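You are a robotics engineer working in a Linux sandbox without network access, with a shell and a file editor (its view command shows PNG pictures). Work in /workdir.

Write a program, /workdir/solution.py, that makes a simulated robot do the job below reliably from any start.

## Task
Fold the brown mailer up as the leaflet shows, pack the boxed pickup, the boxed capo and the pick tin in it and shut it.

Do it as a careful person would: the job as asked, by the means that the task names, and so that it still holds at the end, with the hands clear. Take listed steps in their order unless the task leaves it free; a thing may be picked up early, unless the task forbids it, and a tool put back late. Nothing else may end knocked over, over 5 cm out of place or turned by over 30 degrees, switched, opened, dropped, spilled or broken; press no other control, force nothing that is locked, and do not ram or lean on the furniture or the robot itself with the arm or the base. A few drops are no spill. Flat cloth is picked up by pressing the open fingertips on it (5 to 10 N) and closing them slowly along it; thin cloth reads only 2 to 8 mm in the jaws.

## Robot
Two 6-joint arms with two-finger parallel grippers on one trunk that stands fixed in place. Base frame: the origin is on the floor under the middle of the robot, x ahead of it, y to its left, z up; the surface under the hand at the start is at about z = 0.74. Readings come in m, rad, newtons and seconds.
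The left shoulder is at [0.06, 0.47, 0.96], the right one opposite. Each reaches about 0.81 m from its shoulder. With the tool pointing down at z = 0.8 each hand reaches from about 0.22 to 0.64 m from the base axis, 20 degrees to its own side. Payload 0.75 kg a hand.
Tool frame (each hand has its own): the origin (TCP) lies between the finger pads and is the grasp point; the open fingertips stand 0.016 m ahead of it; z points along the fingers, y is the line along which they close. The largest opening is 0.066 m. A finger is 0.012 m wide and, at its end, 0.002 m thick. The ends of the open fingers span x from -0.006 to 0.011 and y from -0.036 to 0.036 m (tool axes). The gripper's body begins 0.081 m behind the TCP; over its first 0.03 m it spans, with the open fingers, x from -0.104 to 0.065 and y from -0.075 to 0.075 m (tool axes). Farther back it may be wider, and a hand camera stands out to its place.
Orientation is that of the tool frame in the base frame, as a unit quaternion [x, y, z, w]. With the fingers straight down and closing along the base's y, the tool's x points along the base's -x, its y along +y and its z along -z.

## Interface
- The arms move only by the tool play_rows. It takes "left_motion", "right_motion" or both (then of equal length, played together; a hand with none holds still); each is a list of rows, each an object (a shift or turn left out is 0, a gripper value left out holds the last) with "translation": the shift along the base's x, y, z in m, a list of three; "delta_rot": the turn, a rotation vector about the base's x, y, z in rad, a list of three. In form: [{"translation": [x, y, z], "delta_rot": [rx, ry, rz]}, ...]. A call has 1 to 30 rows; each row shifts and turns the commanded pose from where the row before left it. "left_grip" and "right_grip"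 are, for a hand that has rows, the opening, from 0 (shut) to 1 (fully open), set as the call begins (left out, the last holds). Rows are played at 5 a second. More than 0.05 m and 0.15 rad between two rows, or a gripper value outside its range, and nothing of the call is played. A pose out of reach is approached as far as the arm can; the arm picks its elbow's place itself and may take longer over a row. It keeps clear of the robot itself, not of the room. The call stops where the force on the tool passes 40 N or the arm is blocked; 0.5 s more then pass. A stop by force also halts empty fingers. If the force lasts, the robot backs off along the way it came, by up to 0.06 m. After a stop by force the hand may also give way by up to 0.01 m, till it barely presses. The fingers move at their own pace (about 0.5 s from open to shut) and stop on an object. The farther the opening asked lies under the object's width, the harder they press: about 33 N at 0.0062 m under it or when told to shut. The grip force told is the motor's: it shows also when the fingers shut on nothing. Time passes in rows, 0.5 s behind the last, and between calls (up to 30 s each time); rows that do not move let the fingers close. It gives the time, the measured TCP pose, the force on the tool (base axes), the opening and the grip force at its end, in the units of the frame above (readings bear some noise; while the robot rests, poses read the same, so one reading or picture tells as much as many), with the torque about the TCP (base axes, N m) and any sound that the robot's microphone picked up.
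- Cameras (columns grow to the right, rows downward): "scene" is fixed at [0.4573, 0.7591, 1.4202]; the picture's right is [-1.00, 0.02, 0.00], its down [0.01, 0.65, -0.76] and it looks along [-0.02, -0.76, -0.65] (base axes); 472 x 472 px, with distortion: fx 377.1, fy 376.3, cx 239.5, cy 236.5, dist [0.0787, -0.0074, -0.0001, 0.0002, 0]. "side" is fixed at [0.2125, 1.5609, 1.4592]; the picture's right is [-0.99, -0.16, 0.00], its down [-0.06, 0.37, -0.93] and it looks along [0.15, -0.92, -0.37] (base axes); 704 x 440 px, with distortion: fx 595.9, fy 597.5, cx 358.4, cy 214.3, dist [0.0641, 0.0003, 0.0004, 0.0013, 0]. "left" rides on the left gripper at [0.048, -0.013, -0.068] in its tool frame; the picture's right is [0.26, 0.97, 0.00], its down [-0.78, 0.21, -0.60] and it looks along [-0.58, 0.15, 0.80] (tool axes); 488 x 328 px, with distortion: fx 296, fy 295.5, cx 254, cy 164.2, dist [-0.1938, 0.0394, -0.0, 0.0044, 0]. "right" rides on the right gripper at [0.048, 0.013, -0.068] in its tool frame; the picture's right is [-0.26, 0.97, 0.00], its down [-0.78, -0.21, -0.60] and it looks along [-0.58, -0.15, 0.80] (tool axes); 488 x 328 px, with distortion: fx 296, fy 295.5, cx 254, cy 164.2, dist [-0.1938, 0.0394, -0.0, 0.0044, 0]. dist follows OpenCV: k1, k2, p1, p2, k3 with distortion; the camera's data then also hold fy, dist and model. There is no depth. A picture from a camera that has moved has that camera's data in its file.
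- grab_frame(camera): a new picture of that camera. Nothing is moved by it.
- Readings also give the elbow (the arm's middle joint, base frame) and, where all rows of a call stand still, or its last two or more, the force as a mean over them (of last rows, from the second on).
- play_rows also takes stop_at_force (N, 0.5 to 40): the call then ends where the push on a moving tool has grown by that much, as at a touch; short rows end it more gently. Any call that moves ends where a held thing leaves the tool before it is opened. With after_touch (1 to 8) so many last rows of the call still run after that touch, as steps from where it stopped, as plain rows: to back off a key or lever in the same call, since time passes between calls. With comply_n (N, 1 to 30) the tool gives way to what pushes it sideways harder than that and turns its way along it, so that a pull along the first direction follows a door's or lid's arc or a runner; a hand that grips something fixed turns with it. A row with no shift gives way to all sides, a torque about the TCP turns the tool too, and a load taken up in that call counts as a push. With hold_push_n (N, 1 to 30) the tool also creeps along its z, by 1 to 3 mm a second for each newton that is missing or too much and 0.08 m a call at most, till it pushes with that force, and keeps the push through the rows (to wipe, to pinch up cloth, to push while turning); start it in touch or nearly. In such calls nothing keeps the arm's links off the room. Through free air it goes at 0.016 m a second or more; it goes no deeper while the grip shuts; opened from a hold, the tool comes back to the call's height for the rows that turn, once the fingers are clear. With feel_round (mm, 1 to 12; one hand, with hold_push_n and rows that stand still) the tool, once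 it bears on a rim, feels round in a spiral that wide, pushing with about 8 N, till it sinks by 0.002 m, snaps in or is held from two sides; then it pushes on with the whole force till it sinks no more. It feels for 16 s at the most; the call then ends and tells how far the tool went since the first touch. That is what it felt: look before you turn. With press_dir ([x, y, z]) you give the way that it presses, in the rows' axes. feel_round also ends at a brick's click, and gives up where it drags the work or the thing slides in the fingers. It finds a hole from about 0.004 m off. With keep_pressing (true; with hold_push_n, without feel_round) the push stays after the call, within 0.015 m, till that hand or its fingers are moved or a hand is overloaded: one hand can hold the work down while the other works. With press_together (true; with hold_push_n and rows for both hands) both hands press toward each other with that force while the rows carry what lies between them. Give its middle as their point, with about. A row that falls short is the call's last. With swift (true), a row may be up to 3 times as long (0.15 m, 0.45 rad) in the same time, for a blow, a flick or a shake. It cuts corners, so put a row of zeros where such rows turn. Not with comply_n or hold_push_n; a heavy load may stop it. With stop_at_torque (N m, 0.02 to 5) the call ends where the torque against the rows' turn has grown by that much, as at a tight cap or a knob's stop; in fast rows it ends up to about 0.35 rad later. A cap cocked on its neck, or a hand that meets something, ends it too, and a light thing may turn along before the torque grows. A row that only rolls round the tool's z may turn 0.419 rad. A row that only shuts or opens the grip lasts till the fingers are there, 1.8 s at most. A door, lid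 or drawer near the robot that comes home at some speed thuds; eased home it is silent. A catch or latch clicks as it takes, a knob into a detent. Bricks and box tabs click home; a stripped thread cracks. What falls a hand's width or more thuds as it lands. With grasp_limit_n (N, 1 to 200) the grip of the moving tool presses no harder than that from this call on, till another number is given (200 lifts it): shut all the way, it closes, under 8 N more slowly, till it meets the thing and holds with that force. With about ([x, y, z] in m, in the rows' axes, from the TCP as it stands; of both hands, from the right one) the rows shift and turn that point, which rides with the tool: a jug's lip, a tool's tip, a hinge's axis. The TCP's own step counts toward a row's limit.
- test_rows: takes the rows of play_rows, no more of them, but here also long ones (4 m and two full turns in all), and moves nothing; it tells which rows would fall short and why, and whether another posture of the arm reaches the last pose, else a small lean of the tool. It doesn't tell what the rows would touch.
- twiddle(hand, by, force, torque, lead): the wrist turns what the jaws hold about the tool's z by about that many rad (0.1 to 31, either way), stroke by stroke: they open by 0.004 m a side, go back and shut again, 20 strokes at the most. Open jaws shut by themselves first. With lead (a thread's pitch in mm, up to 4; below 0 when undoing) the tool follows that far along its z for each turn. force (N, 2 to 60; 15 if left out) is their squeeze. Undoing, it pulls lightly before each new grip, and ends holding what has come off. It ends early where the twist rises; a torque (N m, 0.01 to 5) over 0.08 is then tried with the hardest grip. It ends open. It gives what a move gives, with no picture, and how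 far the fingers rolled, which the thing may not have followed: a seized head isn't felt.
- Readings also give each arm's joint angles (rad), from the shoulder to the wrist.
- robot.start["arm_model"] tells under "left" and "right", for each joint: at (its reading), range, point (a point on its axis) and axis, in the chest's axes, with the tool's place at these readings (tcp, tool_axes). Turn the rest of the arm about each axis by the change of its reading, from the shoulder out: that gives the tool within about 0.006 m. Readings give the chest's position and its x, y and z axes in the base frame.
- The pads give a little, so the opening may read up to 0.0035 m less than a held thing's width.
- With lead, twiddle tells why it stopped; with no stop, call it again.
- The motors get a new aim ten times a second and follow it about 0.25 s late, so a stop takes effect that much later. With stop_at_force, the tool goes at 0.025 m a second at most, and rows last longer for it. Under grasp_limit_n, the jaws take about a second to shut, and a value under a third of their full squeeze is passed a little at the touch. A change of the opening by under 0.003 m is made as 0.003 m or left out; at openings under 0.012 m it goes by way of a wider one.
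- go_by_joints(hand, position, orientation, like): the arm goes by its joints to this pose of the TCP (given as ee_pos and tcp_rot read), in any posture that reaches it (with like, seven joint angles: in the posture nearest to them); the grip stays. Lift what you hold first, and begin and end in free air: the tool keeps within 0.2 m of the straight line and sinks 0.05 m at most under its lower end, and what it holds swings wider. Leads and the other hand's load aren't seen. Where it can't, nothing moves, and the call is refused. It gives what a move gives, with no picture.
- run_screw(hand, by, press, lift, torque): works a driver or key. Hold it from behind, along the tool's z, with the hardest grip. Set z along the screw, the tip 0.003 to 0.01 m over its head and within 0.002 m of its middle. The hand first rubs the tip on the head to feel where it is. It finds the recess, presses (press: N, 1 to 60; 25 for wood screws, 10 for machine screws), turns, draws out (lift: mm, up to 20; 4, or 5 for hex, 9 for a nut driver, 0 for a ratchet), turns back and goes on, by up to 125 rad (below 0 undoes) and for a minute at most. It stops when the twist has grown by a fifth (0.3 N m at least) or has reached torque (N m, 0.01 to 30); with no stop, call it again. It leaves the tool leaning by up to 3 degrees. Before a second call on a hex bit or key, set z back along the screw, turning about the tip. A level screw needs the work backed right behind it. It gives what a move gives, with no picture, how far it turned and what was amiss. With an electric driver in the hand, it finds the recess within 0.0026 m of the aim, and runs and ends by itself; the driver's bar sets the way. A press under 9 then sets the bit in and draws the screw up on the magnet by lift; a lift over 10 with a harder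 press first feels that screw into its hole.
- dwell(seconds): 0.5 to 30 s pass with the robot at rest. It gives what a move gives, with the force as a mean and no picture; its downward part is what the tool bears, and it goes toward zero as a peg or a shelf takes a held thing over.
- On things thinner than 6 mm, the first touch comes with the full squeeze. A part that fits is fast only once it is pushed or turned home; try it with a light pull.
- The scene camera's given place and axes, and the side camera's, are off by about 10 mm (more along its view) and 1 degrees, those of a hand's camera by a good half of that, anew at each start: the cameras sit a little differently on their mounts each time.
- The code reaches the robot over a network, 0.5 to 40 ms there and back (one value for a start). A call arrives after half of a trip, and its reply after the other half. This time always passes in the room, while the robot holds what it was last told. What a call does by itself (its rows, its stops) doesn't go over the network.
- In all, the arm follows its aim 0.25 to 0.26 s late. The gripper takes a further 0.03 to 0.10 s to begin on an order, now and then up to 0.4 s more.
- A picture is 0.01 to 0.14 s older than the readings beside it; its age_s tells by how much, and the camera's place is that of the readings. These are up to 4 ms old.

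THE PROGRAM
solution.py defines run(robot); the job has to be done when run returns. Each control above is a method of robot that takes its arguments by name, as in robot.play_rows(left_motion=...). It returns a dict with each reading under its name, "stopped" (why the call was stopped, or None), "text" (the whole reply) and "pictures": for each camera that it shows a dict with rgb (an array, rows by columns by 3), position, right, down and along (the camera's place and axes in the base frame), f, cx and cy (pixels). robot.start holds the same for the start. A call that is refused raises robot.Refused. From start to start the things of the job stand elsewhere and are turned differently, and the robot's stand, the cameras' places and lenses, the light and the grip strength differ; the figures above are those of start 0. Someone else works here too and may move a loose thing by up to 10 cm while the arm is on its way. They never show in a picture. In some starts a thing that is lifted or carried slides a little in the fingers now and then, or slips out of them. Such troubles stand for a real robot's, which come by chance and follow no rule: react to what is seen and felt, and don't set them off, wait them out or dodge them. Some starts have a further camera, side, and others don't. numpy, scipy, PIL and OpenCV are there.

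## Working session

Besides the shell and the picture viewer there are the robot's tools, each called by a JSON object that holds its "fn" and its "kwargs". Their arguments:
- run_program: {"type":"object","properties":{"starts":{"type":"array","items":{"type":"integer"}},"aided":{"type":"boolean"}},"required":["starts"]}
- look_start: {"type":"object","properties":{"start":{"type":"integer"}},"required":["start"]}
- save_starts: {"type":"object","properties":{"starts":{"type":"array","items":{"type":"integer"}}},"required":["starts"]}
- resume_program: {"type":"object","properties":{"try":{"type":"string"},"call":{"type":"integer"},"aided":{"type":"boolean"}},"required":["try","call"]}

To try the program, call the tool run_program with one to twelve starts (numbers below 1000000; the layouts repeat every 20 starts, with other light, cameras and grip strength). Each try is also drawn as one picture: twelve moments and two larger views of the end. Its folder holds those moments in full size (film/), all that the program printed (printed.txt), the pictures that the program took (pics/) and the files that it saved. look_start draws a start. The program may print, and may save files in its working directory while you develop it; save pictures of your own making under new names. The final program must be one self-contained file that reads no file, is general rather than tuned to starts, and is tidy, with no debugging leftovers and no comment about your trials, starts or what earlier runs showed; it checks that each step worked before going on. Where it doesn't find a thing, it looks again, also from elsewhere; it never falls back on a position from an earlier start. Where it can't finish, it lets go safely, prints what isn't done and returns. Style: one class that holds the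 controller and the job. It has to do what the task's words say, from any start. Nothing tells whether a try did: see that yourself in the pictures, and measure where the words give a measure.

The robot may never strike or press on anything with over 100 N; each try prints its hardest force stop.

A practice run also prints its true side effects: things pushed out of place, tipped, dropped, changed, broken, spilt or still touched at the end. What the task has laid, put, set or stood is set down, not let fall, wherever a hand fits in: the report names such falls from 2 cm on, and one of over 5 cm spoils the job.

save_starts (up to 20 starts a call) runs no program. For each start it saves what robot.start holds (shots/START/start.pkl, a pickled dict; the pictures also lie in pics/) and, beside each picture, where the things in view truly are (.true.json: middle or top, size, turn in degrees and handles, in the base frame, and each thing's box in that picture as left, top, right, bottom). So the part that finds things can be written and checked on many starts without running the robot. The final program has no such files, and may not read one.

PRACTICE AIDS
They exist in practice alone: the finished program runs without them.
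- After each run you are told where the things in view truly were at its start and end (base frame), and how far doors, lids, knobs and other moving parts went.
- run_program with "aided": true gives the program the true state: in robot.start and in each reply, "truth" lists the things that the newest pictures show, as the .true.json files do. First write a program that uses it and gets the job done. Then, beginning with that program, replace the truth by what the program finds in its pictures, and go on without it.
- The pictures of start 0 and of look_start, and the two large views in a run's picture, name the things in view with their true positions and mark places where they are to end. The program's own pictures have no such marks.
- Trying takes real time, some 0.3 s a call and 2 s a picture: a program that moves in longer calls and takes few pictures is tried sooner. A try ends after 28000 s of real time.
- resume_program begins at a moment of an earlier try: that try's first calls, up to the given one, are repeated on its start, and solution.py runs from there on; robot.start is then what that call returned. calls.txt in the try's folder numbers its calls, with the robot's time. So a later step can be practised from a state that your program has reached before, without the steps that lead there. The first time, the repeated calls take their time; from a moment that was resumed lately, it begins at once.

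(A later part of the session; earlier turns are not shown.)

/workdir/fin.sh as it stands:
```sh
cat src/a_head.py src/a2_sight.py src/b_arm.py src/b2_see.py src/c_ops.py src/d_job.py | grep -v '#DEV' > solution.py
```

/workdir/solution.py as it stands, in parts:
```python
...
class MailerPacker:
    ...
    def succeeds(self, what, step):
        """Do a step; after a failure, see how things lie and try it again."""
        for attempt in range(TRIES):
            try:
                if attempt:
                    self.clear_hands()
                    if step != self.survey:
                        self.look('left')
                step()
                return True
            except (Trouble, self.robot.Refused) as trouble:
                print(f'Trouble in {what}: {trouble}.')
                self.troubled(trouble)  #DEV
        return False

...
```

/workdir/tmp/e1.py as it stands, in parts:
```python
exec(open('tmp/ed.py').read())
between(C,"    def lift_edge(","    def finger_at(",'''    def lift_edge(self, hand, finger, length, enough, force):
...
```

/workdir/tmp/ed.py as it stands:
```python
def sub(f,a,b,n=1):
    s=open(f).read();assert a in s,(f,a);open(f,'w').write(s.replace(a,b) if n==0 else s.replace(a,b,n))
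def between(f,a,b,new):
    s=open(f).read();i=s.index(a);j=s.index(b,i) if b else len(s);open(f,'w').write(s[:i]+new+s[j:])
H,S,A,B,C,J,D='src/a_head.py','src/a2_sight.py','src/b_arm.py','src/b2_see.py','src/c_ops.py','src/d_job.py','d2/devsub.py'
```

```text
truly, at the start (base frame, m): brown mailer middle [0.318, 0.037, 0.741], turned -68.0 degrees; boxed pickup middle [0.357, -0.29, 0.76], turned -87.0 degrees; brown mailer inside top [0.321, 0.038, 0.743], turned -68.0 degrees; boxed capo middle [0.511, -0.283, 0.758], turned -87.0 degrees; pick tin middle [0.434, -0.286, 0.757], turned -87.0 degrees; brown mailer back wall middle [0.407, 0.073, 0.741], turned to -0.0 degrees (shut 90.0, open 0.0); brown mailer front wall middle [0.229, 0.001, 0.741], turned to 0.0 degrees (shut 90.0, open 0.0); brown mailer right outer wall middle [0.369, -0.091, 0.741], turned to 0.0 degrees (shut 90.0, open 0.0); brown mailer right back ear middle [0.453, -0.046, 0.741], turned to 0.0 degrees (shut 90.0, open 0.0); brown mailer left back ear middle [0.358, 0.191, 0.741], turned to 0.0 degrees (shut 90.0, open 0.0); brown mailer left outer wall middle [0.266, 0.165, 0.741], turned to 0.0 degrees (shut 90.0, open 0.0); brown mailer lid middle [0.495, 0.108, 0.741], turned to -0.0 degrees (shut 90.0, open 0.0); brown mailer right wall top middle [0.383, -0.126, 0.741], turned to 0.0 degrees (shut 90.0, open 0.0); brown mailer right front ear middle [0.277, -0.117, 0.741], turned to -0.0 degrees (shut 90.0, open 0.0); brown mailer left front ear middle [0.182, 0.12, 0.741], turned to -0.0 degrees (shut 90.0, open 0.0); brown mailer left wall top middle [0.252, 0.2, 0.741], turned to 0.0 degrees (shut 90.0, open 0.0)
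truly, at the end (base frame, m): brown mailer middle [0.301, 0.216, 0.741], turned -91.0 degrees; boxed pickup middle [0.357, -0.29, 0.76], turned -87.0 degrees; brown mailer inside top [0.305, 0.216, 0.743], turned -91.0 degrees; boxed capo middle [0.511, -0.283, 0.758], turned -87.0 degrees; pick tin middle [0.434, -0.286, 0.757], turned -87.0 degrees; brown mailer left outer wall middle [0.304, 0.354, 0.742], turned to 0.0 degrees (shut 90.0, open 0.0); brown mailer left inner wall middle [0.305, 0.384, 0.782], turned to 6.0 degrees (shut 90.0, open 0.0); brown mailer back wall middle [0.397, 0.214, 0.741], turned to -0.0 degrees (shut 90.0, open 0.0); brown mailer left back ear middle [0.398, 0.342, 0.742], turned to 0.0 degrees (shut 90.0, open 0.0); brown mailer left wall top middle [0.305, 0.388, 0.745], turned to 91.5 degrees (shut 90.0, open 0.0); brown mailer front wall middle [0.205, 0.218, 0.742], turned to 0.0 degrees (shut 90.0, open 0.0); brown mailer right inner wall middle [0.297, 0.049, 0.782], turned to 6.4 degrees (shut 90.0, open 0.0); brown mailer left front ear middle [0.209, 0.346, 0.742], turned to 0.0 degrees (shut 90.0, open 0.0); brown mailer right outer wall middle [0.298, 0.078, 0.742], turned to 0.3 degrees (shut 90.0, open 0.0); brown mailer right wall top middle [0.297, 0.044, 0.745], turned to 92.0 degrees (shut 90.0, open 0.0); brown mailer right front ear middle [0.203, 0.091, 0.742], turned to 0.0 degrees (shut 90.0, open 0.0)
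truly, parts that move: brown mailer back wall turns from 90 (shut) to 0 (open) degrees: -0 at the start, -0 to -0 on the way, -0 at the end; brown mailer front wall turns from 90 (shut) to 0 (open) degrees: 0 at the start, 0 to 0 on the way, 0 at the end; brown mailer right outer wall turns from 90 (shut) to 0 (open) degrees: 0 at the start, 0 to 13.4 on the way, 0.3 at the end; brown mailer right back ear turns from 90 (shut) to 0 (open) degrees: 0 at the start, 0 to 0.1 on the way, 0.1 at the end; brown mailer left back ear turns from 90 (shut) to 0 (open) degrees: 0 at the start, 0 to 0 on the way, 0 at the end; brown mailer left outer wall turns from 90 (shut) to 0 (open) degrees: 0 at the start, 0 to 11.9 on the way, 0 at the end; brown mailer lid turns from 90 (shut) to 0 (open) degrees: -0 at the start, -0 to -0 on the way, -0 at the end; brown mailer right wall top turns from 90 (shut) to 0 (open) degrees: 0 at the start, 0 to 156.2 on the way, 92 at the end
last done: creasing the right side wall cpu 20

start 406: the program ran to its end; ended at 454 s after 306 calls; force stops 0; side effects: none; picture: runs/075_start406/film.png
truly, at the start (base frame, m): brown mailer middle [0.294, 0.084, 0.741], turned -115.0 degrees; boxed pickup middle [0.313, -0.288, 0.76], turned -73.0 degrees; brown mailer inside top [0.298, 0.082, 0.743], turned -115.0 degrees; boxed capo middle [0.461, -0.244, 0.758], turned -73.0 degrees; pick tin middle [0.387, -0.266, 0.757], turned -73.0 degrees; brown mailer back wall middle [0.381, 0.043, 0.741], turned to -0.0 degrees (shut 90.0, open 0.0); red goods board middle [0.385, -0.267, 0.744], turned -73.0 degrees; orange jack plug middle [0.552, -0.246, 0.756], turned -179.0 degrees; brown mailer right back ear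 middle [0.326, -0.072, 0.741], turned to 0.0 degrees (shut 90.0, open 0.0); orange patch cord middle [0.569, -0.364, 0.752]; brown mailer lid middle [0.466, 0.003, 0.741], turned to -0.0 degrees (shut 90.0, open 0.0); brown mailer left back ear middle [0.434, 0.159, 0.741], turned to 0.0 degrees (shut 90.0, open 0.0); orange jack plug middle [0.586, -0.246, 0.756], turned -180.0 degrees; brown mailer right outer wall middle [0.235, -0.041, 0.741], turned to 0.0 degrees (shut 90.0, open 0.0); brown mailer right lid wing middle [0.417, -0.104, 0.741], turned to 0.0 degrees (shut 90.0, open 0.0); brown mailer left outer wall middle [0.353, 0.209, 0.741], turned to 0.0 degrees (shut 90.0, open 0.0)
truly, at the end (base frame, m): brown mailer middle [0.301, 0.216, 0.742], turned -94.0 degrees; boxed pickup middle [0.313, -0.288, 0.76], turned -73.0 degrees; brown mailer inside top [0.305, 0.216, 0.743], turned -94.0 degrees; boxed capo middle [0.461, -0.244, 0.758], turned -73.0 degrees; pick tin middle [0.387, -0.266, 0.757], turned -73.0 degrees; brown mailer left outer wall middle [0.312, 0.354, 0.742], turned to 0.1 degrees (shut 90.0, open 0.0); brown mailer left inner wall middle [0.314, 0.384, 0.782], turned to 5.7 degrees (shut 90.0, open 0.0); brown mailer back wall middle [0.397, 0.209, 0.742], turned to -0.0 degrees (shut 90.0, open 0.0); brown mailer left back ear middle [0.405, 0.336, 0.742], turned to 0.0 degrees (shut 90.0, open 0.0); brown mailer left wall top middle [0.314, 0.388, 0.745], turned to 91.4 degrees (shut 90.0, open 0.0); brown mailer front wall middle [0.206, 0.224, 0.742], turned to 0.0 degrees (shut 90.0, open 0.0); brown mailer left front ear middle [0.216, 0.351, 0.742], turned to 0.0 degrees (shut 90.0, open 0.0); brown mailer right inner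 wall middle [0.289, 0.05, 0.782], turned to 6.6 degrees (shut 90.0, open 0.0); brown mailer lid middle [0.491, 0.202, 0.741], turned to -0.0 degrees (shut 90.0, open 0.0); brown mailer left lid wing middle [0.5, 0.32, 0.742], turned to 0.0 degrees (shut 90.0, open 0.0); brown mailer right outer wall middle [0.291, 0.079, 0.742], turned to 0.3 degrees (shut 90.0, open 0.0)
truly, parts that move: brown mailer back wall turns from 90 (shut) to 0 (open) degrees: -0 at the start, -0 to -0 on the way, -0 at the end; brown mailer right back ear turns from 90 (shut) to 0 (open) degrees: 0 at the start, 0 to 0 on the way, 0 at the end; brown mailer lid turns from 90 (shut) to 0 (open) degrees: -0 at the start, -0 to -0 on the way, -0 at the end; brown mailer left back ear turns from 90 (shut) to 0 (open) degrees: 0 at the start, 0 to 0 on the way, 0 at the end; brown mailer right outer wall turns from 90 (shut) to 0 (open) degrees: 0 at the start, 0 to 8.7 on the way, 0.3 at the end; brown mailer right lid wing turns from 90 (shut) to 0 (open) degrees: 0 at the start, 0 to 0 on the way, 0 at the end; brown mailer left outer wall turns from 90 (shut) to 0 (open) degrees: 0 at the start, 0 to 8.1 on the way, 0.1 at the end; brown mailer left inner wall turns from 90 (shut) to 0 (open) degrees: 0 at the start, 0 to 16.8 on the way, 5.7 at the end
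last done: creasing the right side wall cpu 19
```

```bash
cd /workdir; for d in runs/075_start*; do echo -n "${d: -3} $(stat -c %y $d/out.txt | cut -c12-16) "; grep -E 'caught:|touch:|eased:|stiff:| up:' $d/out.txt | sed -E 's/^[0-9]+ //; s/box\[[^]]*\]//; s/ e\[.*//; s/[LR]([OTI])=/\1/g; s/(.)[a-z]*: +/\1:/; s/\.[0-9]$//' | tr '\n' '|' | cut -c1-330; echo; done; grep -E 'slid' runs/075_start700/out.txt | head -5 | cut -c1-120
```

```text
406 05:44 c:I2 T6 w65|t:w38|e:I16 T25 w38|s:O4 I13 T20 w54|u:O8 I16 T54 w54|c:w65|c:I3 T7 w65|t:w40|e:I16 T24 w34|s:O8 I10 T17 w54|u:I17 T50 w54|

505 05:41 c:T6 I3 w65|t:w63|e:T24 I17 w37|s:O4 T19 I13 w55|u:O10 T47 I18 w55|c:T5 I3 w65|t:w42|e:T22 I17 w42|s:O3 T20 I15 w54|u:O10 T50 I18 w54|

510 05:41 c:T6 I2 w66|t:w64|e:T22 I15 w44|s:O2 w54|u:O10 T49 I16 w54|c:I2 T5 w65|t:w42|e:I16 O2 T22 w35|s:I13 O5 T18 w54|u:I18 O10 T49 w54|

511 05:46 c:T5 w65|t:w40|e:T25 I14 w40|s:O3 T22 I11 w55|u:O11 T54 w54|c:T4 w66|t:w36|e:T21 I14 w33|s:T6 I0 w53|u:w53|c:T9 w66|t:w43|e:O4 T30 I13 w33|s:O7 T23 I8 w54|u:O11 T55 I12 w54|

518 05:41 c:T6 w65|t:w43|e:O5 T24 I15 w32|s:O9 T18 I9 w54|u:O12 T48 I16 w55|c:I3 T6 w65|t:w43|e:I17 O3 T23 w32|s:I11 O7 T17 w54|u:I17 O10 T48 w53|

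605 05:41 c:T6 I3 w66|t:w38|e:O6 T22 I16 w31|s:T17 I12 w54|u:O13 T43 I19 w54|c:T5 w65|t:w42|e:T24 I15 w39|s:O2 T19 I12 w54|u:O11 T47 I16 w54|

613 05:45 c:w66|c:T4 I2 w66|t:w40|e:O7 T21 I16 w31|s:T16 I12 w54|u:O12 T47 I16 w54|c:T7 I2 w65|t:w43|e:O7 T23 I14 w31|s:T18 I10 w54|u:O13 T44 I17 w54|

614 05:42 c:T5 w65|t:w39|e:T22 I16 w39|s:I14 O2 w54|u:T54 I17 O8 w54|c:T7 I2 w66|t:w42|e:T27 I17 w31|s:O5 T19 I11 w54|u:O8 T50 I17 w54|

700 05:50 c:w65|c:w65|c:w65|c:w65|c:T5 w65|t:w44|e:O2 T23 I14 w41|s:O5 T20 I11 w54|u:O13 T49 w54|c:T6 I2 w65|t:w40|e:O6 T20 I14 w38|s:O7 T18 I12 w54|u:O11 T48 I16 w54|

708 05:42 c:T6 I2 w66|t:w41|e:T24 I17 w38|s:O3 T21 I14 w54|u:O9 T52 I16 w54|c:T3 w65|t:w36|e:I17 T19 w35|s:I13 T16 O2 w54|u:I32 T32 O11 w54|

    slid1.4 10:4/50/2.5 18:7/50/2.7 26:10/50/2.8 33:-1/38/0.0
    slid2.3 10:4/47/2.4 18:8/47/2.4 26:12/47/2.7 30:-1/39/0.1
    slid2.6 10:3/50/2.5 18:6/50/2.4 26:11/50/3.5 30:-0/40/0.0
    slid0.2 10:4/54/2.6 18:8/51/2.6 23:-0/43/0.1
    slid1.2 10:4/48/3.1 18:8/49/2.9 26:13/49/3.1 33:18/48/2.2 38:18/42/1.2
```

```bash
cd /workdir && for k in 0 2 4 6 8 10 13 17; do echo -n "ck$k $(stat -c %y runs/073_start712/ck_$k.pkl | cut -c12-16)  "; done; echo; python - <<'E'
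exec(open('tmp/ed.py').read())
sub(J,"except (Trouble, self.robot.Refused) as trouble:","except (Trouble, ValueError, self.robot.Refused) as trouble:")
E
sh fin.sh; python tmp/lint.py; grep -c "DEV\|peek\|truth" solution.py; cp solution.py final_076.py
```

```text
ck0 01:42  ck2 01:49  ck4 01:57  ck6 02:04  ck8 02:12  ck10 02:18  ck13 02:22  ck17 02:30  
once: ['__init__', 'numpy']
missing attrs: set()
1755 lines; longest 141 17
0
```

{"fn": "run_program", "kwargs": {"starts": [800,802,804,805,806,809,811,813,815,816,817,818]}}

```text
start 800: the program ran to its end; ended at 1643 s after 945 calls; force stops 0; side effects: none; picture: runs/076_start800/film.png
truly, at the start (base frame, m): brown mailer middle [0.358, 0.155, 0.741], turned -122.0 degrees; boxed pickup middle [0.353, -0.239, 0.76], turned -81.0 degrees; brown mailer inside top [0.361, 0.153, 0.743], turned -122.0 degrees; boxed capo middle [0.505, -0.215, 0.758], turned -81.0 degrees; pick tin middle [0.429, -0.227, 0.757], turned -81.0 degrees; brown mailer right outer wall middle [0.284, 0.038, 0.741], turned to 0.0 degrees (shut 90.0, open 0.0); brown mailer back wall middle [0.439, 0.103, 0.741], turned to -0.0 degrees (shut 90.0, open 0.0); brown mailer front wall middle [0.277, 0.206, 0.741], turned to 0.0 degrees (shut 90.0, open 0.0); brown mailer right back ear middle [0.369, -0.004, 0.741], turned to 0.0 degrees (shut 90.0, open 0.0); brown mailer right wall top middle [0.264, 0.006, 0.741], turned to 0.0 degrees (shut 90.0, open 0.0); brown mailer right front ear middle [0.209, 0.098, 0.741], turned to -0.0 degrees (shut 90.0, open 0.0); brown mailer right inner wall middle [0.244, -0.025, 0.741], turned to 0.0 degrees (shut 90.0, open 0.0); red goods board middle [0.427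, -0.228, 0.744], turned -81.0 degrees; brown mailer left outer wall middle [0.431, 0.271, 0.741], turned to 0.0 degrees (shut 90.0, open 0.0); brown mailer lid middle [0.519, 0.053, 0.741], turned to -0.0 degrees (shut 90.0, open 0.0); brown mailer right lid wing middle [0.456, -0.047, 0.741], turned to 0.0 degrees (shut 90.0, open 0.0)
truly, at the end (base frame, m): brown mailer middle [0.381, 0.131, 0.741], turned -89.0 degrees; boxed pickup middle [0.389, 0.128, 0.754], turned 180.0 degrees; brown mailer inside top [0.385, 0.131, 0.743], turned -89.0 degrees; boxed capo middle [0.387, 0.074, 0.752], turned -180.0 degrees; pick tin middle [0.379, 0.185, 0.751], turned -176.0 degrees; brown mailer left wall top middle [0.38, 0.231, 0.811], turned to 82.7 degrees (shut 90.0, open 0.0); red goods board middle [0.427, -0.228, 0.744], turned -81.0 degrees; brown mailer left outer wall middle [0.38, 0.234, 0.776], turned to 89.6 degrees (shut 90.0, open 0.0); brown mailer left front ear middle [0.345, 0.23, 0.775], turned to 89.5 degrees (shut 90.0, open 0.0); brown mailer left inner wall middle [0.38, 0.227, 0.777], turned to 96.6 degrees (shut 90.0, open 0.0); brown mailer left lid wing middle [0.38, 0.22, 0.783], turned to 96.5 degrees (shut 90.0, open 0.0); brown mailer left back ear middle [0.413, 0.231, 0.774], turned to 89.6 degrees (shut 90.0, open 0.0); brown mailer lid middle [0.381, 0.131, 0.808], turned to 91.1 degrees (shut 90.0, open 0.0); brown mailer front wall middle [0.319, 0.13, 0.776], turned to 89.2 degrees (shut 90.0, open 0.0); brown mailer tuck flap middle [0.322, 0.13, 0.775], turned to 88.5 degrees (shut 90.0, open 0.0); brown mailer back wall middle [0.441, 0.131, 0.776], turned to 91.1 degrees (shut 90.0, open 0.0)
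truly, parts that move: brown mailer right outer wall turns from 90 (shut) to 0 (open) degrees: 0 at the start, 0 to 90.3 on the way, 89.6 at the end; brown mailer back wall turns from 90 (shut) to 0 (open) degrees: -0 at the start, -0.5 to 92.2 on the way, 91.1 at the end; brown mailer front wall turns from 90 (shut) to 0 (open) degrees: 0 at the start, 0 to 147.5 on the way, 89.2 at the end; brown mailer right back ear turns from 90 (shut) to 0 (open) degrees: 0 at the start, 0 to 156.8 on the way, 89.5 at the end; brown mailer right wall top turns from 90 (shut) to 0 (open) degrees: 0 at the start, 0 to 156.9 on the way, 86.1 at the end; brown mailer right front ear turns from 90 (shut) to 0 (open) degrees: -0 at the start, -29.6 to 147.4 on the way, 89.5 at the end; brown mailer right inner wall turns from 90 (shut) to 0 (open) degrees: 0 at the start, -2.7 to 109.4 on the way, 93.3 at the end; brown mailer left outer wall turns from 90 (shut) to 0 (open) degrees: 0 at the start, -0.6 to 90.4 on the way, 89.6 at the end
The mailer is folded, packed and shut.

start 802: the program ran to its end; ended at 1848 s after 1056 calls; force stops 0; side effects: none; picture: runs/076_start802/film.png
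truly, at the start (base frame, m): brown mailer middle [0.291, 0.113, 0.741], turned -57.0 degrees; boxed pickup middle [0.605, -0.084, 0.76], turned 132.0 degrees; brown mailer inside top [0.294, 0.115, 0.743], turned -57.0 degrees; boxed capo middle [0.491, -0.187, 0.758], turned 132.0 degrees; pick tin middle [0.548, -0.135, 0.757], turned 132.0 degrees; brown mailer right inner wall middle [0.406, -0.066, 0.741], turned to 0.0 degrees (shut 90.0, open 0.0); brown mailer right wall top middle [0.386, -0.035, 0.741], turned to 0.0 degrees (shut 90.0, open 0.0); brown mailer right front ear middle [0.28, -0.046, 0.741], turned to -0.0 degrees (shut 90.0, open 0.0); brown mailer right outer wall middle [0.366, -0.003, 0.741], turned to 0.0 degrees (shut 90.0, open 0.0); red goods board middle [0.549, -0.134, 0.744], turned 132.0 degrees; brown mailer back wall middle [0.371, 0.165, 0.741], turned to -0.0 degrees (shut 90.0, open 0.0); brown mailer left back ear middle [0.301, 0.271, 0.741], turned to 0.0 degrees (shut 90.0, open 0.0); brown mailer right back ear middle [0.439, 0.057, 0.741], turned to 0.0 degrees (shut 90.0, open 0.0); brown mailer lid middle [0.451, 0.216, 0.741], turned to -0.0 degrees (shut 90.0, open 0.0); brown mailer left outer wall middle [0.216, 0.228, 0.741], turned to 0.0 degrees (shut 90.0, open 0.0); brown mailer front wall middle [0.21, 0.061, 0.741], turned to 0.0 degrees (shut 90.0, open 0.0)
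truly, at the end (base frame, m): brown mailer middle [0.393, 0.124, 0.741], turned -91.0 degrees; boxed pickup middle [0.395, 0.115, 0.754], turned 177.0 degrees; brown mailer inside top [0.397, 0.124, 0.743], turned -91.0 degrees; boxed capo middle [0.393, 0.064, 0.752], turned 179.0 degrees; pick tin middle [0.391, 0.178, 0.751], turned -177.0 degrees; brown mailer left wall top middle [0.394, 0.224, 0.811], turned to 82.8 degrees (shut 90.0, open 0.0); brown mailer left outer wall middle [0.394, 0.227, 0.776], turned to 89.6 degrees (shut 90.0, open 0.0); brown mailer left front ear middle [0.359, 0.224, 0.775], turned to 89.6 degrees (shut 90.0, open 0.0); brown mailer left inner wall middle [0.394, 0.22, 0.777], turned to 96.6 degrees (shut 90.0, open 0.0); brown mailer left lid wing middle [0.394, 0.212, 0.783], turned to 97.0 degrees (shut 90.0, open 0.0); brown mailer left back ear middle [0.427, 0.223, 0.774], turned to 89.6 degrees (shut 90.0, open 0.0); mailer leaflet middle [0.595, 0.476, 0.873], turned -42.0 degrees; brown mailer lid middle [0.393, 0.124, 0.808], turned to 91.1 degrees (shut 90.0, open 0.0); red goods board middle [0.55, -0.133, 0.744], turned 132.0 degrees; brown mailer front wall middle [0.331, 0.124, 0.776], turned to 89.2 degrees (shut 90.0, open 0.0); brown mailer tuck flap middle [0.334, 0.124, 0.775], turned to 88.5 degrees (shut 90.0, open 0.0)
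truly, parts that move: brown mailer right inner wall turns from 90 (shut) to 0 (open) degrees: 0 at the start, -0.8 to 110.5 on the way, 93.7 at the end; brown mailer right wall top turns from 90 (shut) to 0 (open) degrees: 0 at the start, 0 to 156.3 on the way, 85.7 at the end; brown mailer right front ear turns from 90 (shut) to 0 (open) degrees: -0 at the start, -27.6 to 146.3 on the way, 89.5 at the end; brown mailer right outer wall turns from 90 (shut) to 0 (open) degrees: 0 at the start, 0 to 90.1 on the way, 89.6 at the end; brown mailer back wall turns from 90 (shut) to 0 (open) degrees: -0 at the start, -0.6 to 92.2 on the way, 91.1 at the end; brown mailer left back ear turns from 90 (shut) to 0 (open) degrees: 0 at the start, 0 to 151.2 on the way, 89.6 at the end; brown mailer right back ear turns from 90 (shut) to 0 (open) degrees: 0 at the start, 0 to 153 on the way, 89.5 at the end; brown mailer lid turns from 90 (shut) to 0 (open) degrees: -0 at the start, -2.8 to 91.1 on the way, 91.1 at the end
Trouble in packing the boxed pickup: the boxed pickup was out of reach.
Trouble in packing the boxed pickup: something is in the way beside the boxed pickup.
The mailer is folded, packed and shut.

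start 804: the program ran to its end; ended at 1753 s after 957 calls; force stops 0; side effects: none; picture: runs/076_start804/film.png
truly, at the start (base frame, m): brown mailer middle [0.401, 0.32, 0.741], turned -100.0 degrees; boxed pickup middle [0.428, -0.061, 0.76], turned 154.0 degrees; brown mailer inside top [0.405, 0.32, 0.743], turned -100.0 degrees; boxed capo middle [0.361, -0.2, 0.758], turned 154.0 degrees; pick tin middle [0.395, -0.13, 0.757], turned 154.0 degrees; red goods board middle [0.396, -0.128, 0.744], turned 154.0 degrees; brown mailer front wall middle [0.307, 0.338, 0.741], turned to 0.0 degrees (shut 90.0, open 0.0); brown mailer back wall middle [0.496, 0.303, 0.741], turned to -0.0 degrees (shut 90.0, open 0.0); brown mailer right outer wall middle [0.377, 0.185, 0.741], turned to 0.0 degrees (shut 90.0, open 0.0); brown mailer right inner wall middle [0.363, 0.111, 0.741], turned to 0.0 degrees (shut 90.0, open 0.0); brown mailer left outer wall middle [0.426, 0.456, 0.741], turned to 0.0 degrees (shut 90.0, open 0.0); brown mailer right front ear middle [0.285, 0.212, 0.741], turned to -0.0 degrees (shut 90.0, open 0.0); brown mailer right back ear middle [0.472, 0.178, 0.741], turned to 0.0 degrees (shut 90.0, open 0.0); brown mailer left front ear middle [0.331, 0.463, 0.741], turned to -0.0 degrees (shut 90.0, open 0.0); brown mailer left back ear middle [0.517, 0.429, 0.741], turned to 0.0 degrees (shut 90.0, open 0.0); brown mailer right wall top middle [0.37, 0.147, 0.741], turned to 0.0 degrees (shut 90.0, open 0.0)
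truly, at the end (base frame, m): brown mailer middle [0.394, 0.128, 0.741], turned -91.0 degrees; boxed pickup middle [0.4, 0.12, 0.754], turned 178.0 degrees; brown mailer inside top [0.398, 0.127, 0.743], turned -91.0 degrees; boxed capo middle [0.395, 0.068, 0.752], turned -2.0 degrees; pick tin middle [0.394, 0.18, 0.751], turned -1.0 degrees; brown mailer left wall top middle [0.396, 0.228, 0.811], turned to 81.3 degrees (shut 90.0, open 0.0); brown mailer left front ear middle [0.362, 0.228, 0.775], turned to 89.6 degrees (shut 90.0, open 0.0); brown mailer left outer wall middle [0.396, 0.231, 0.776], turned to 89.7 degrees (shut 90.0, open 0.0); brown mailer left inner wall middle [0.396, 0.224, 0.778], turned to 98.0 degrees (shut 90.0, open 0.0); red goods board middle [0.412, -0.157, 0.744], turned 141.0 degrees; brown mailer left lid wing middle [0.397, 0.216, 0.783], turned to 96.8 degrees (shut 90.0, open 0.0); brown mailer left back ear middle [0.429, 0.227, 0.774], turned to 89.6 degrees (shut 90.0, open 0.0); brown mailer lid middle [0.395, 0.128, 0.808], turned to 91.1 degrees (shut 90.0, open 0.0); brown mailer front wall middle [0.332, 0.129, 0.776], turned to 89.2 degrees (shut 90.0, open 0.0); brown mailer tuck flap middle [0.335, 0.129, 0.775], turned to 88.5 degrees (shut 90.0, open 0.0); brown mailer back wall middle [0.455, 0.126, 0.776], turned to 91.1 degrees (shut 90.0, open 0.0)
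truly, parts that move: brown mailer front wall turns from 90 (shut) to 0 (open) degrees: 0 at the start, 0 to 146.5 on the way, 89.2 at the end; brown mailer back wall turns from 90 (shut) to 0 (open) degrees: -0 at the start, -0.5 to 92.2 on the way, 91.1 at the end; brown mailer right outer wall turns from 90 (shut) to 0 (open) degrees: 0 at the start, 0 to 90.3 on the way, 89.6 at the end; brown mailer right inner wall turns from 90 (shut) to 0 (open) degrees: 0 at the start, -0.3 to 111 on the way, 94 at the end; brown mailer left outer wall turns from 90 (shut) to 0 (open) degrees: 0 at the start, 0 to 90.4 on the way, 89.7 at the end; brown mailer right front ear turns from 90 (shut) to 0 (open) degrees: -0 at the start, -27.8 to 148.1 on the way, 89.5 at the end; brown mailer right back ear turns from 90 (shut) to 0 (open) degrees: 0 at the start, 0 to 153.9 on the way, 89.5 at the end; brown mailer left front ear turns from 90 (shut) to 0 (open) degrees: -0 at the start, -27.8 to 146 on the way, 89.6 at the end
The mailer is folded, packed and shut.

start 805: the program ran to its end; ended at 1786 s after 1020 calls; force stops 0; side effects: none; picture: runs/076_start805/film.png
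truly, at the start (base frame, m): brown mailer middle [0.307, 0.24, 0.741], turned -77.0 degrees; boxed pickup middle [0.345, -0.133, 0.76], turned -132.0 degrees; brown mailer inside top [0.311, 0.241, 0.743], turned -77.0 degrees; boxed capo middle [0.46, -0.235, 0.758], turned -132.0 degrees; pick tin middle [0.403, -0.184, 0.757], turned -132.0 degrees; red goods board middle [0.401, -0.183, 0.744], turned -132.0 degrees; brown mailer right outer wall middle [0.338, 0.105, 0.741], turned to 0.0 degrees (shut 90.0, open 0.0); brown mailer right wall top middle [0.346, 0.068, 0.741], turned to 0.0 degrees (shut 90.0, open 0.0); brown mailer right front ear middle [0.243, 0.095, 0.741], turned to -0.0 degrees (shut 90.0, open 0.0); brown mailer right back ear middle [0.428, 0.136, 0.741], turned to 0.0 degrees (shut 90.0, open 0.0); brown mailer right inner wall middle [0.354, 0.032, 0.741], turned to 0.0 degrees (shut 90.0, open 0.0); brown mailer front wall middle [0.214, 0.219, 0.741], turned to 0.0 degrees (shut 90.0, open 0.0); brown mailer back wall middle [0.401, 0.261, 0.741], turned to -0.0 degrees (shut 90.0, open 0.0); brown mailer right lid wing middle [0.519, 0.166, 0.741], turned to 0.0 degrees (shut 90.0, open 0.0); brown mailer lid middle [0.493, 0.281, 0.741], turned to -0.0 degrees (shut 90.0, open 0.0); brown mailer left outer wall middle [0.277, 0.374, 0.741], turned to 0.0 degrees (shut 90.0, open 0.0)
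truly, at the end (base frame, m): brown mailer middle [0.39, 0.128, 0.741], turned -91.0 degrees; boxed pickup middle [0.392, 0.122, 0.754], turned 0.0 degrees; brown mailer inside top [0.394, 0.128, 0.743], turned -91.0 degrees; boxed capo middle [0.392, 0.069, 0.752], turned -2.0 degrees; pick tin middle [0.395, 0.182, 0.751], turned 4.0 degrees; brown mailer left wall top middle [0.392, 0.228, 0.811], turned to 81.7 degrees (shut 90.0, open 0.0); red goods board middle [0.402, -0.183, 0.744], turned -132.0 degrees; brown mailer left front ear middle [0.358, 0.229, 0.775], turned to 89.6 degrees (shut 90.0, open 0.0); brown mailer left outer wall middle [0.392, 0.232, 0.776], turned to 89.7 degrees (shut 90.0, open 0.0); brown mailer left inner wall middle [0.392, 0.225, 0.777], turned to 97.6 degrees (shut 90.0, open 0.0); brown mailer left lid wing middle [0.393, 0.219, 0.782], turned to 91.7 degrees (shut 90.0, open 0.0); brown mailer left back ear middle [0.425, 0.228, 0.774], turned to 89.6 degrees (shut 90.0, open 0.0); brown mailer lid middle [0.39, 0.128, 0.808], turned to 91.1 degrees (shut 90.0, open 0.0); brown mailer front wall middle [0.328, 0.13, 0.776], turned to 89.2 degrees (shut 90.0, open 0.0); brown mailer tuck flap middle [0.331, 0.13, 0.775], turned to 88.5 degrees (shut 90.0, open 0.0); brown mailer back wall middle [0.451, 0.127, 0.776], turned to 91.1 degrees (shut 90.0, open 0.0)
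truly, parts that move: brown mailer right outer wall turns from 90 (shut) to 0 (open) degrees: 0 at the start, 0 to 90.3 on the way, 89.6 at the end; brown mailer right wall top turns from 90 (shut) to 0 (open) degrees: 0 at the start, 0 to 156.6 on the way, 89.1 at the end; brown mailer right front ear turns from 90 (shut) to 0 (open) degrees: -0 at the start, -27.9 to 147.4 on the way, 89.5 at the end; brown mailer right back ear turns from 90 (shut) to 0 (open) degrees: 0 at the start, 0 to 150.9 on the way, 89.5 at the end; brown mailer right inner wall turns from 90 (shut) to 0 (open) degrees: 0 at the start, -1.8 to 110.3 on the way, 91 at the end; brown mailer front wall turns from 90 (shut) to 0 (open) degrees: 0 at the start, 0 to 147.1 on the way, 89.2 at the end; brown mailer back wall turns from 90 (shut) to 0 (open) degrees: -0 at the start, -0.5 to 92.2 on the way, 91.1 at the end; brown mailer right lid wing turns from 90 (shut) to 0 (open) degrees: 0 at the start, -2.7 to 165.6 on the way, 97.8 at the end
Trouble in folding the left front ear: the arm was stopped: stopped in row 24 (left hand): the arm was blocked; the commanded pose is now the measured one.
The mailer is folded, packed and shut.

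start 806: the program ran to its end; ended at 1936 s after 1135 calls; force stops 0; side effects: none; picture: runs/076_start806/film.png
truly, at the start (base frame, m): brown mailer middle [0.294, 0.084, 0.741], turned -115.0 degrees; boxed pickup middle [0.313, -0.288, 0.76], turned -73.0 degrees; brown mailer inside top [0.298, 0.082, 0.743], turned -115.0 degrees; boxed capo middle [0.461, -0.244, 0.758], turned -73.0 degrees; pick tin middle [0.387, -0.266, 0.757], turned -73.0 degrees; red goods board middle [0.385, -0.267, 0.744], turned -73.0 degrees; orange jack plug middle [0.552, -0.246, 0.756], turned -179.0 degrees; brown mailer right lid wing middle [0.417, -0.104, 0.741], turned to 0.0 degrees (shut 90.0, open 0.0); orange jack plug middle [0.586, -0.246, 0.756], turned -180.0 degrees; brown mailer right back ear middle [0.326, -0.072, 0.741], turned to 0.0 degrees (shut 90.0, open 0.0); orange patch cord middle [0.569, -0.364, 0.752]; brown mailer right outer wall middle [0.235, -0.041, 0.741], turned to 0.0 degrees (shut 90.0, open 0.0); blue jack plug middle [0.626, -0.246, 0.756], turned -2.0 degrees; brown mailer back wall middle [0.381, 0.043, 0.741], turned to -0.0 degrees (shut 90.0, open 0.0); brown mailer right inner wall middle [0.204, -0.109, 0.741], turned to 0.0 degrees (shut 90.0, open 0.0); brown mailer right wall top middle [0.219, -0.075, 0.741], turned to 0.0 degrees (shut 90.0, open 0.0)
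truly, at the end (base frame, m): brown mailer middle [0.395, 0.118, 0.741], turned -93.0 degrees; boxed pickup middle [0.401, 0.114, 0.754], turned 179.0 degrees; brown mailer inside top [0.399, 0.118, 0.743], turned -93.0 degrees; boxed capo middle [0.396, 0.062, 0.752], turned 177.0 degrees; pick tin middle [0.399, 0.174, 0.751], turned -179.0 degrees; red goods board middle [0.385, -0.266, 0.744], turned -73.0 degrees; brown mailer left wall top middle [0.4, 0.218, 0.811], turned to 81.2 degrees (shut 90.0, open 0.0); brown mailer left front ear middle [0.366, 0.22, 0.775], turned to 89.6 degrees (shut 90.0, open 0.0); brown mailer left outer wall middle [0.4, 0.222, 0.776], turned to 89.7 degrees (shut 90.0, open 0.0); brown mailer left lid wing middle [0.401, 0.21, 0.782], turned to 89.2 degrees (shut 90.0, open 0.0); brown mailer left inner wall middle [0.4, 0.214, 0.778], turned to 98.1 degrees (shut 90.0, open 0.0); brown mailer left back ear middle [0.433, 0.217, 0.774], turned to 89.6 degrees (shut 90.0, open 0.0); orange jack plug middle [0.552, -0.246, 0.756], turned -179.0 degrees; orange patch cord middle [0.569, -0.364, 0.752]; orange jack plug middle [0.586, -0.246, 0.756], turned -180.0 degrees; brown mailer lid middle [0.395, 0.118, 0.808], turned to 91.1 degrees (shut 90.0, open 0.0)
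truly, parts that move: brown mailer right lid wing turns from 90 (shut) to 0 (open) degrees: 0 at the start, -2.5 to 164.3 on the way, 96.9 at the end; brown mailer right back ear turns from 90 (shut) to 0 (open) degrees: 0 at the start, 0 to 156.1 on the way, 89.6 at the end; brown mailer right outer wall turns from 90 (shut) to 0 (open) degrees: 0 at the start, 0 to 90.3 on the way, 89.6 at the end; brown mailer back wall turns from 90 (shut) to 0 (open) degrees: -0 at the start, -0.5 to 92.2 on the way, 91.1 at the end; brown mailer right inner wall turns from 90 (shut) to 0 (open) degrees: 0 at the start, -2.1 to 110.4 on the way, 92.1 at the end; brown mailer right wall top turns from 90 (shut) to 0 (open) degrees: 0 at the start, -0.2 to 156.4 on the way, 87.3 at the end; brown mailer left inner wall turns from 90 (shut) to 0 (open) degrees: 0 at the start, -0.3 to 102.3 on the way, 98.1 at the end; brown mailer left wall top turns from 90 (shut) to 0 (open) degrees: 0 at the start, 0 to 156 on the way, 81.2 at the end
Trouble in creasing the right side wall: the edge did not come up.
Trouble in creasing the right side wall: the right top panel stands at 6 degrees.
The mailer is folded, packed and shut.

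start 809: the program ran to its end; ended at 1684 s after 938 calls; force stops 0; side effects: none; picture: runs/076_start809/film.png
truly, at the start (base frame, m): brown mailer middle [0.283, 0.055, 0.741], turned -123.0 degrees; boxed pickup middle [0.256, -0.338, 0.76], turned -35.0 degrees; brown mailer inside top [0.286, 0.053, 0.743], turned -123.0 degrees; boxed capo middle [0.344, -0.212, 0.758], turned -35.0 degrees; pick tin middle [0.3, -0.275, 0.757], turned -35.0 degrees; orange patch cord middle [0.569, -0.364, 0.752]; brown mailer back wall middle [0.364, 0.003, 0.741], turned to -0.0 degrees (shut 90.0, open 0.0); brown mailer right back ear middle [0.293, -0.103, 0.741], turned to 0.0 degrees (shut 90.0, open 0.0); brown mailer right outer wall middle [0.208, -0.06, 0.741], turned to 0.0 degrees (shut 90.0, open 0.0); orange jack plug middle [0.552, -0.246, 0.756], turned -179.0 degrees; brown mailer right wall top middle [0.187, -0.092, 0.741], turned to 0.0 degrees (shut 90.0, open 0.0); brown mailer front wall middle [0.203, 0.107, 0.741], turned to 0.0 degrees (shut 90.0, open 0.0); orange jack plug middle [0.586, -0.246, 0.756], turned -180.0 degrees; brown mailer lid middle [0.443, -0.048, 0.741], turned to -0.0 degrees (shut 90.0, open 0.0); brown mailer right lid wing middle [0.379, -0.147, 0.741], turned to 0.0 degrees (shut 90.0, open 0.0); brown mailer right inner wall middle [0.167, -0.123, 0.741], turned to 0.0 degrees (shut 90.0, open 0.0)
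truly, at the end (base frame, m): brown mailer middle [0.383, 0.128, 0.741], turned -90.0 degrees; boxed pickup middle [0.386, 0.12, 0.754], turned -178.0 degrees; brown mailer inside top [0.387, 0.128, 0.743], turned -90.0 degrees; boxed capo middle [0.39, 0.072, 0.752], turned -180.0 degrees; pick tin middle [0.381, 0.182, 0.751], turned 180.0 degrees; red goods board middle [0.299, -0.277, 0.744], turned -35.0 degrees; brown mailer left wall top middle [0.382, 0.228, 0.811], turned to 81.8 degrees (shut 90.0, open 0.0); brown mailer left outer wall middle [0.382, 0.231, 0.776], turned to 89.7 degrees (shut 90.0, open 0.0); brown mailer left front ear middle [0.348, 0.228, 0.775], turned to 89.6 degrees (shut 90.0, open 0.0); brown mailer left inner wall middle [0.382, 0.224, 0.777], turned to 97.6 degrees (shut 90.0, open 0.0); brown mailer left lid wing middle [0.383, 0.217, 0.782], turned to 96.0 degrees (shut 90.0, open 0.0); brown mailer left back ear middle [0.416, 0.228, 0.774], turned to 89.6 degrees (shut 90.0, open 0.0); orange jack plug middle [0.552, -0.246, 0.756], turned -179.0 degrees; orange jack plug middle [0.586, -0.246, 0.756], turned -180.0 degrees; orange patch cord middle [0.569, -0.364, 0.752]; brown mailer lid middle [0.383, 0.128, 0.808], turned to 91.1 degrees (shut 90.0, open 0.0)
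truly, parts that move: brown mailer back wall turns from 90 (shut) to 0 (open) degrees: -0 at the start, -0.6 to 92.2 on the way, 91.1 at the end; brown mailer right back ear turns from 90 (shut) to 0 (open) degrees: 0 at the start, 0 to 152.9 on the way, 89.6 at the end; brown mailer right outer wall turns from 90 (shut) to 0 (open) degrees: 0 at the start, 0 to 90.3 on the way, 89.6 at the end; brown mailer right wall top turns from 90 (shut) to 0 (open) degrees: 0 at the start, 0 to 156 on the way, 85.1 at the end; brown mailer front wall turns from 90 (shut) to 0 (open) degrees: 0 at the start, 0 to 147.3 on the way, 89.2 at the end; brown mailer lid turns from 90 (shut) to 0 (open) degrees: -0 at the start, -2.8 to 91.1 on the way, 91.1 at the end; brown mailer right lid wing turns from 90 (shut) to 0 (open) degrees: 0 at the start, -2.4 to 160.7 on the way, 95.5 at the end; brown mailer right inner wall turns from 90 (shut) to 0 (open) degrees: 0 at the start, 0 to 110.6 on the way, 94.3 at the end
The mailer is folded, packed and shut.

start 811: the program ran to its end; ended at 3103 s after 1837 calls; force stops 0; side effects: none; picture: runs/076_start811/film.png
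truly, at the start (base frame, m): brown mailer middle [0.321, 0.233, 0.741], turned -106.0 degrees; boxed pickup middle [0.342, -0.241, 0.76], turned -25.0 degrees; brown mailer inside top [0.325, 0.232, 0.743], turned -106.0 degrees; boxed capo middle [0.406, -0.101, 0.758], turned -25.0 degrees; pick tin middle [0.374, -0.171, 0.757], turned -25.0 degrees; brown mailer right outer wall middle [0.282, 0.101, 0.741], turned to 0.0 degrees (shut 90.0, open 0.0); brown mailer right back ear middle [0.375, 0.084, 0.741], turned to 0.0 degrees (shut 90.0, open 0.0); red goods board middle [0.373, -0.173, 0.744], turned -25.0 degrees; brown mailer right wall top middle [0.271, 0.065, 0.741], turned to 0.0 degrees (shut 90.0, open 0.0); brown mailer back wall middle [0.413, 0.206, 0.741], turned to -0.0 degrees (shut 90.0, open 0.0); brown mailer right inner wall middle [0.26, 0.029, 0.741], turned to 0.0 degrees (shut 90.0, open 0.0); brown mailer right front ear middle [0.194, 0.138, 0.741], turned to -0.0 degrees (shut 90.0, open 0.0); brown mailer front wall middle [0.229, 0.261, 0.741], turned to 0.0 degrees (shut 90.0, open 0.0); brown mailer right lid wing middle [0.471, 0.066, 0.741], turned to 0.0 degrees (shut 90.0, open 0.0); brown mailer lid middle [0.504, 0.179, 0.741], turned to -0.0 degrees (shut 90.0, open 0.0); orange jack plug middle [0.552, -0.146, 0.756], turned -179.0 degrees
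truly, at the end (base frame, m): brown mailer middle [0.302, 0.008, 0.741], turned -20.0 degrees; boxed pickup middle [0.302, 0.009, 0.754], turned -102.0 degrees; brown mailer inside top [0.303, 0.012, 0.743], turned -20.0 degrees; boxed capo middle [0.342, -0.002, 0.752], turned -102.0 degrees; pick tin middle [0.239, -0.001, 0.751], turned -111.0 degrees; red goods board middle [0.364, -0.2, 0.744], turned -20.0 degrees; brown mailer right front ear middle [0.384, -0.059, 0.775], turned to 89.2 degrees (shut 90.0, open 0.0); brown mailer left lid wing middle [0.207, 0.092, 0.869], turned to 1.3 degrees (shut 90.0, open 0.0); brown mailer lid middle [0.318, 0.051, 0.869], turned to 12.3 degrees (shut 90.0, open 0.0); orange patch cord middle [0.569, -0.264, 0.752]; brown mailer right inner wall middle [0.459, -0.051, 0.804], turned to 57.9 degrees (shut 90.0, open 0.0); brown mailer front wall middle [0.28, -0.05, 0.776], turned to 88.9 degrees (shut 90.0, open 0.0); brown mailer tuck flap middle [0.311, 0.031, 0.957], turned to 1.5 degrees (shut 90.0, open 0.0); orange jack plug middle [0.552, -0.146, 0.756], turned -179.0 degrees; brown mailer right wall top middle [0.462, -0.052, 0.768], turned to 20.6 degrees (shut 90.0, open 0.0); brown mailer right lid wing middle [0.428, 0.01, 0.869], turned to 1.7 degrees (shut 90.0, open 0.0)
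truly, parts that move: brown mailer right outer wall turns from 90 (shut) to 0 (open) degrees: 0 at the start, -0.2 to 90.5 on the way, 20.9 at the end; brown mailer right back ear turns from 90 (shut) to 0 (open) degrees: 0 at the start, 0 to 158 on the way, 90.3 at the end; brown mailer right wall top turns from 90 (shut) to 0 (open) degrees: 0 at the start, -0.9 to 62.4 on the way, 20.6 at the end; brown mailer back wall turns from 90 (shut) to 0 (open) degrees: -0 at the start, -0.5 to 92.2 on the way, 91 at the end; brown mailer right inner wall turns from 90 (shut) to 0 (open) degrees: 0 at the start, -0.5 to 153.9 on the way, 57.9 at the end; brown mailer right front ear turns from 90 (shut) to 0 (open) degrees: -0 at the start, -31.6 to 151 on the way, 89.2 at the end; brown mailer front wall turns from 90 (shut) to 0 (open) degrees: 0 at the start, 0 to 147.9 on the way, 88.9 at the end; brown mailer right lid wing turns from 90 (shut) to 0 (open) degrees: 0 at the start, -3.3 to 15.7 on the way, 1.7 at the end
Trouble in rolling the right side wall: the inner wall did not come home.
Trouble in rolling the right side wall: the inner wall did not come home.
Trouble in rolling the left side wall: the mailer is not to be seen.
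Trouble in packing the boxed pickup: the right hand cannot reach [475.  81. 784.].
Trouble in folding the tuck flap: the right hand cannot reach [443. 103. 784.].
Trouble in folding the tuck flap: the right hand missed the card.
Trouble in folding the tuck flap: the mailer is not to be seen.
Trouble in folding the tuck flap: the mailer is not to be seen.
Trouble in folding the tuck flap: the mailer is not to be seen.
Trouble in folding the tuck flap: the mailer is not to be seen.
Not done: folding the tuck flap, folding the left wing, folding the right wing, shutting the lid.

start 813: the program ran to its end; ended at 1828 s after 1039 calls; force stops 0; side effects: none; picture: runs/076_start813/film.png
truly, at the start (base frame, m): brown mailer middle [0.318, 0.037, 0.741], turned -68.0 degrees; boxed pickup middle [0.357, -0.29, 0.76], turned -87.0 degrees; brown mailer inside top [0.321, 0.038, 0.743], turned -68.0 degrees; boxed capo middle [0.511, -0.283, 0.758], turned -87.0 degrees; pick tin middle [0.434, -0.286, 0.757], turned -87.0 degrees; red goods board middle [0.432, -0.287, 0.744], turned -87.0 degrees; orange patch cord middle [0.619, -0.364, 0.752]; brown mailer front wall middle [0.229, 0.001, 0.741], turned to 0.0 degrees (shut 90.0, open 0.0); orange jack plug middle [0.602, -0.246, 0.756], turned -179.0 degrees; brown mailer back wall middle [0.407, 0.073, 0.741], turned to -0.0 degrees (shut 90.0, open 0.0); brown mailer left outer wall middle [0.266, 0.165, 0.741], turned to 0.0 degrees (shut 90.0, open 0.0); brown mailer left front ear middle [0.182, 0.12, 0.741], turned to -0.0 degrees (shut 90.0, open 0.0); brown mailer right inner wall middle [0.397, -0.161, 0.741], turned to 0.0 degrees (shut 90.0, open 0.0); orange jack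 plug middle [0.636, -0.246, 0.756], turned -180.0 degrees; brown mailer right outer wall middle [0.369, -0.091, 0.741], turned to 0.0 degrees (shut 90.0, open 0.0); brown mailer right front ear middle [0.277, -0.117, 0.741], turned to -0.0 degrees (shut 90.0, open 0.0)
truly, at the end (base frame, m): brown mailer middle [0.394, 0.128, 0.741], turned -89.0 degrees; boxed pickup middle [0.401, 0.123, 0.754], turned -180.0 degrees; brown mailer inside top [0.398, 0.128, 0.743], turned -89.0 degrees; boxed capo middle [0.4, 0.07, 0.752], turned -180.0 degrees; pick tin middle [0.384, 0.182, 0.751], turned 4.0 degrees; red goods board middle [0.432, -0.287, 0.744], turned -87.0 degrees; brown mailer left wall top middle [0.392, 0.228, 0.811], turned to 83.0 degrees (shut 90.0, open 0.0); brown mailer left outer wall middle [0.392, 0.232, 0.776], turned to 89.6 degrees (shut 90.0, open 0.0); brown mailer left front ear middle [0.358, 0.228, 0.775], turned to 89.5 degrees (shut 90.0, open 0.0); brown mailer left inner wall middle [0.392, 0.225, 0.777], turned to 96.3 degrees (shut 90.0, open 0.0); brown mailer left lid wing middle [0.393, 0.217, 0.783], turned to 97.6 degrees (shut 90.0, open 0.0); brown mailer left back ear middle [0.426, 0.229, 0.774], turned to 89.6 degrees (shut 90.0, open 0.0); brown mailer lid middle [0.394, 0.128, 0.808], turned to 91.1 degrees (shut 90.0, open 0.0); orange jack plug middle [0.602, -0.246, 0.756], turned -179.0 degrees; brown mailer front wall middle [0.332, 0.127, 0.776], turned to 89.2 degrees (shut 90.0, open 0.0); brown mailer tuck flap middle [0.335, 0.127, 0.775], turned to 88.5 degrees (shut 90.0, open 0.0)
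truly, parts that move: brown mailer front wall turns from 90 (shut) to 0 (open) degrees: 0 at the start, 0 to 145 on the way, 89.2 at the end; brown mailer back wall turns from 90 (shut) to 0 (open) degrees: -0 at the start, -0.5 to 92.2 on the way, 91.1 at the end; brown mailer left outer wall turns from 90 (shut) to 0 (open) degrees: 0 at the start, 0 to 90.4 on the way, 89.6 at the end; brown mailer left front ear turns from 90 (shut) to 0 (open) degrees: -0 at the start, -23.5 to 143.9 on the way, 89.5 at the end; brown mailer right inner wall turns from 90 (shut) to 0 (open) degrees: 0 at the start, -1.2 to 110.5 on the way, 93.4 at the end; brown mailer right outer wall turns from 90 (shut) to 0 (open) degrees: 0 at the start, 0 to 90.3 on the way, 89.6 at the end; brown mailer right front ear turns from 90 (shut) to 0 (open) degrees: -0 at the start, -23.5 to 150.1 on the way, 89.5 at the end; brown mailer left back ear turns from 90 (shut) to 0 (open) degrees: 0 at the start, 0 to 154.6 on the way, 89.6 at the end
Trouble in creasing the right side wall: the right top panel stands at 4 degrees.
The mailer is folded, packed and shut.

start 815: the program ran to its end; ended at 1689 s after 955 calls; force stops 0; side effects: none; picture: runs/076_start815/film.png
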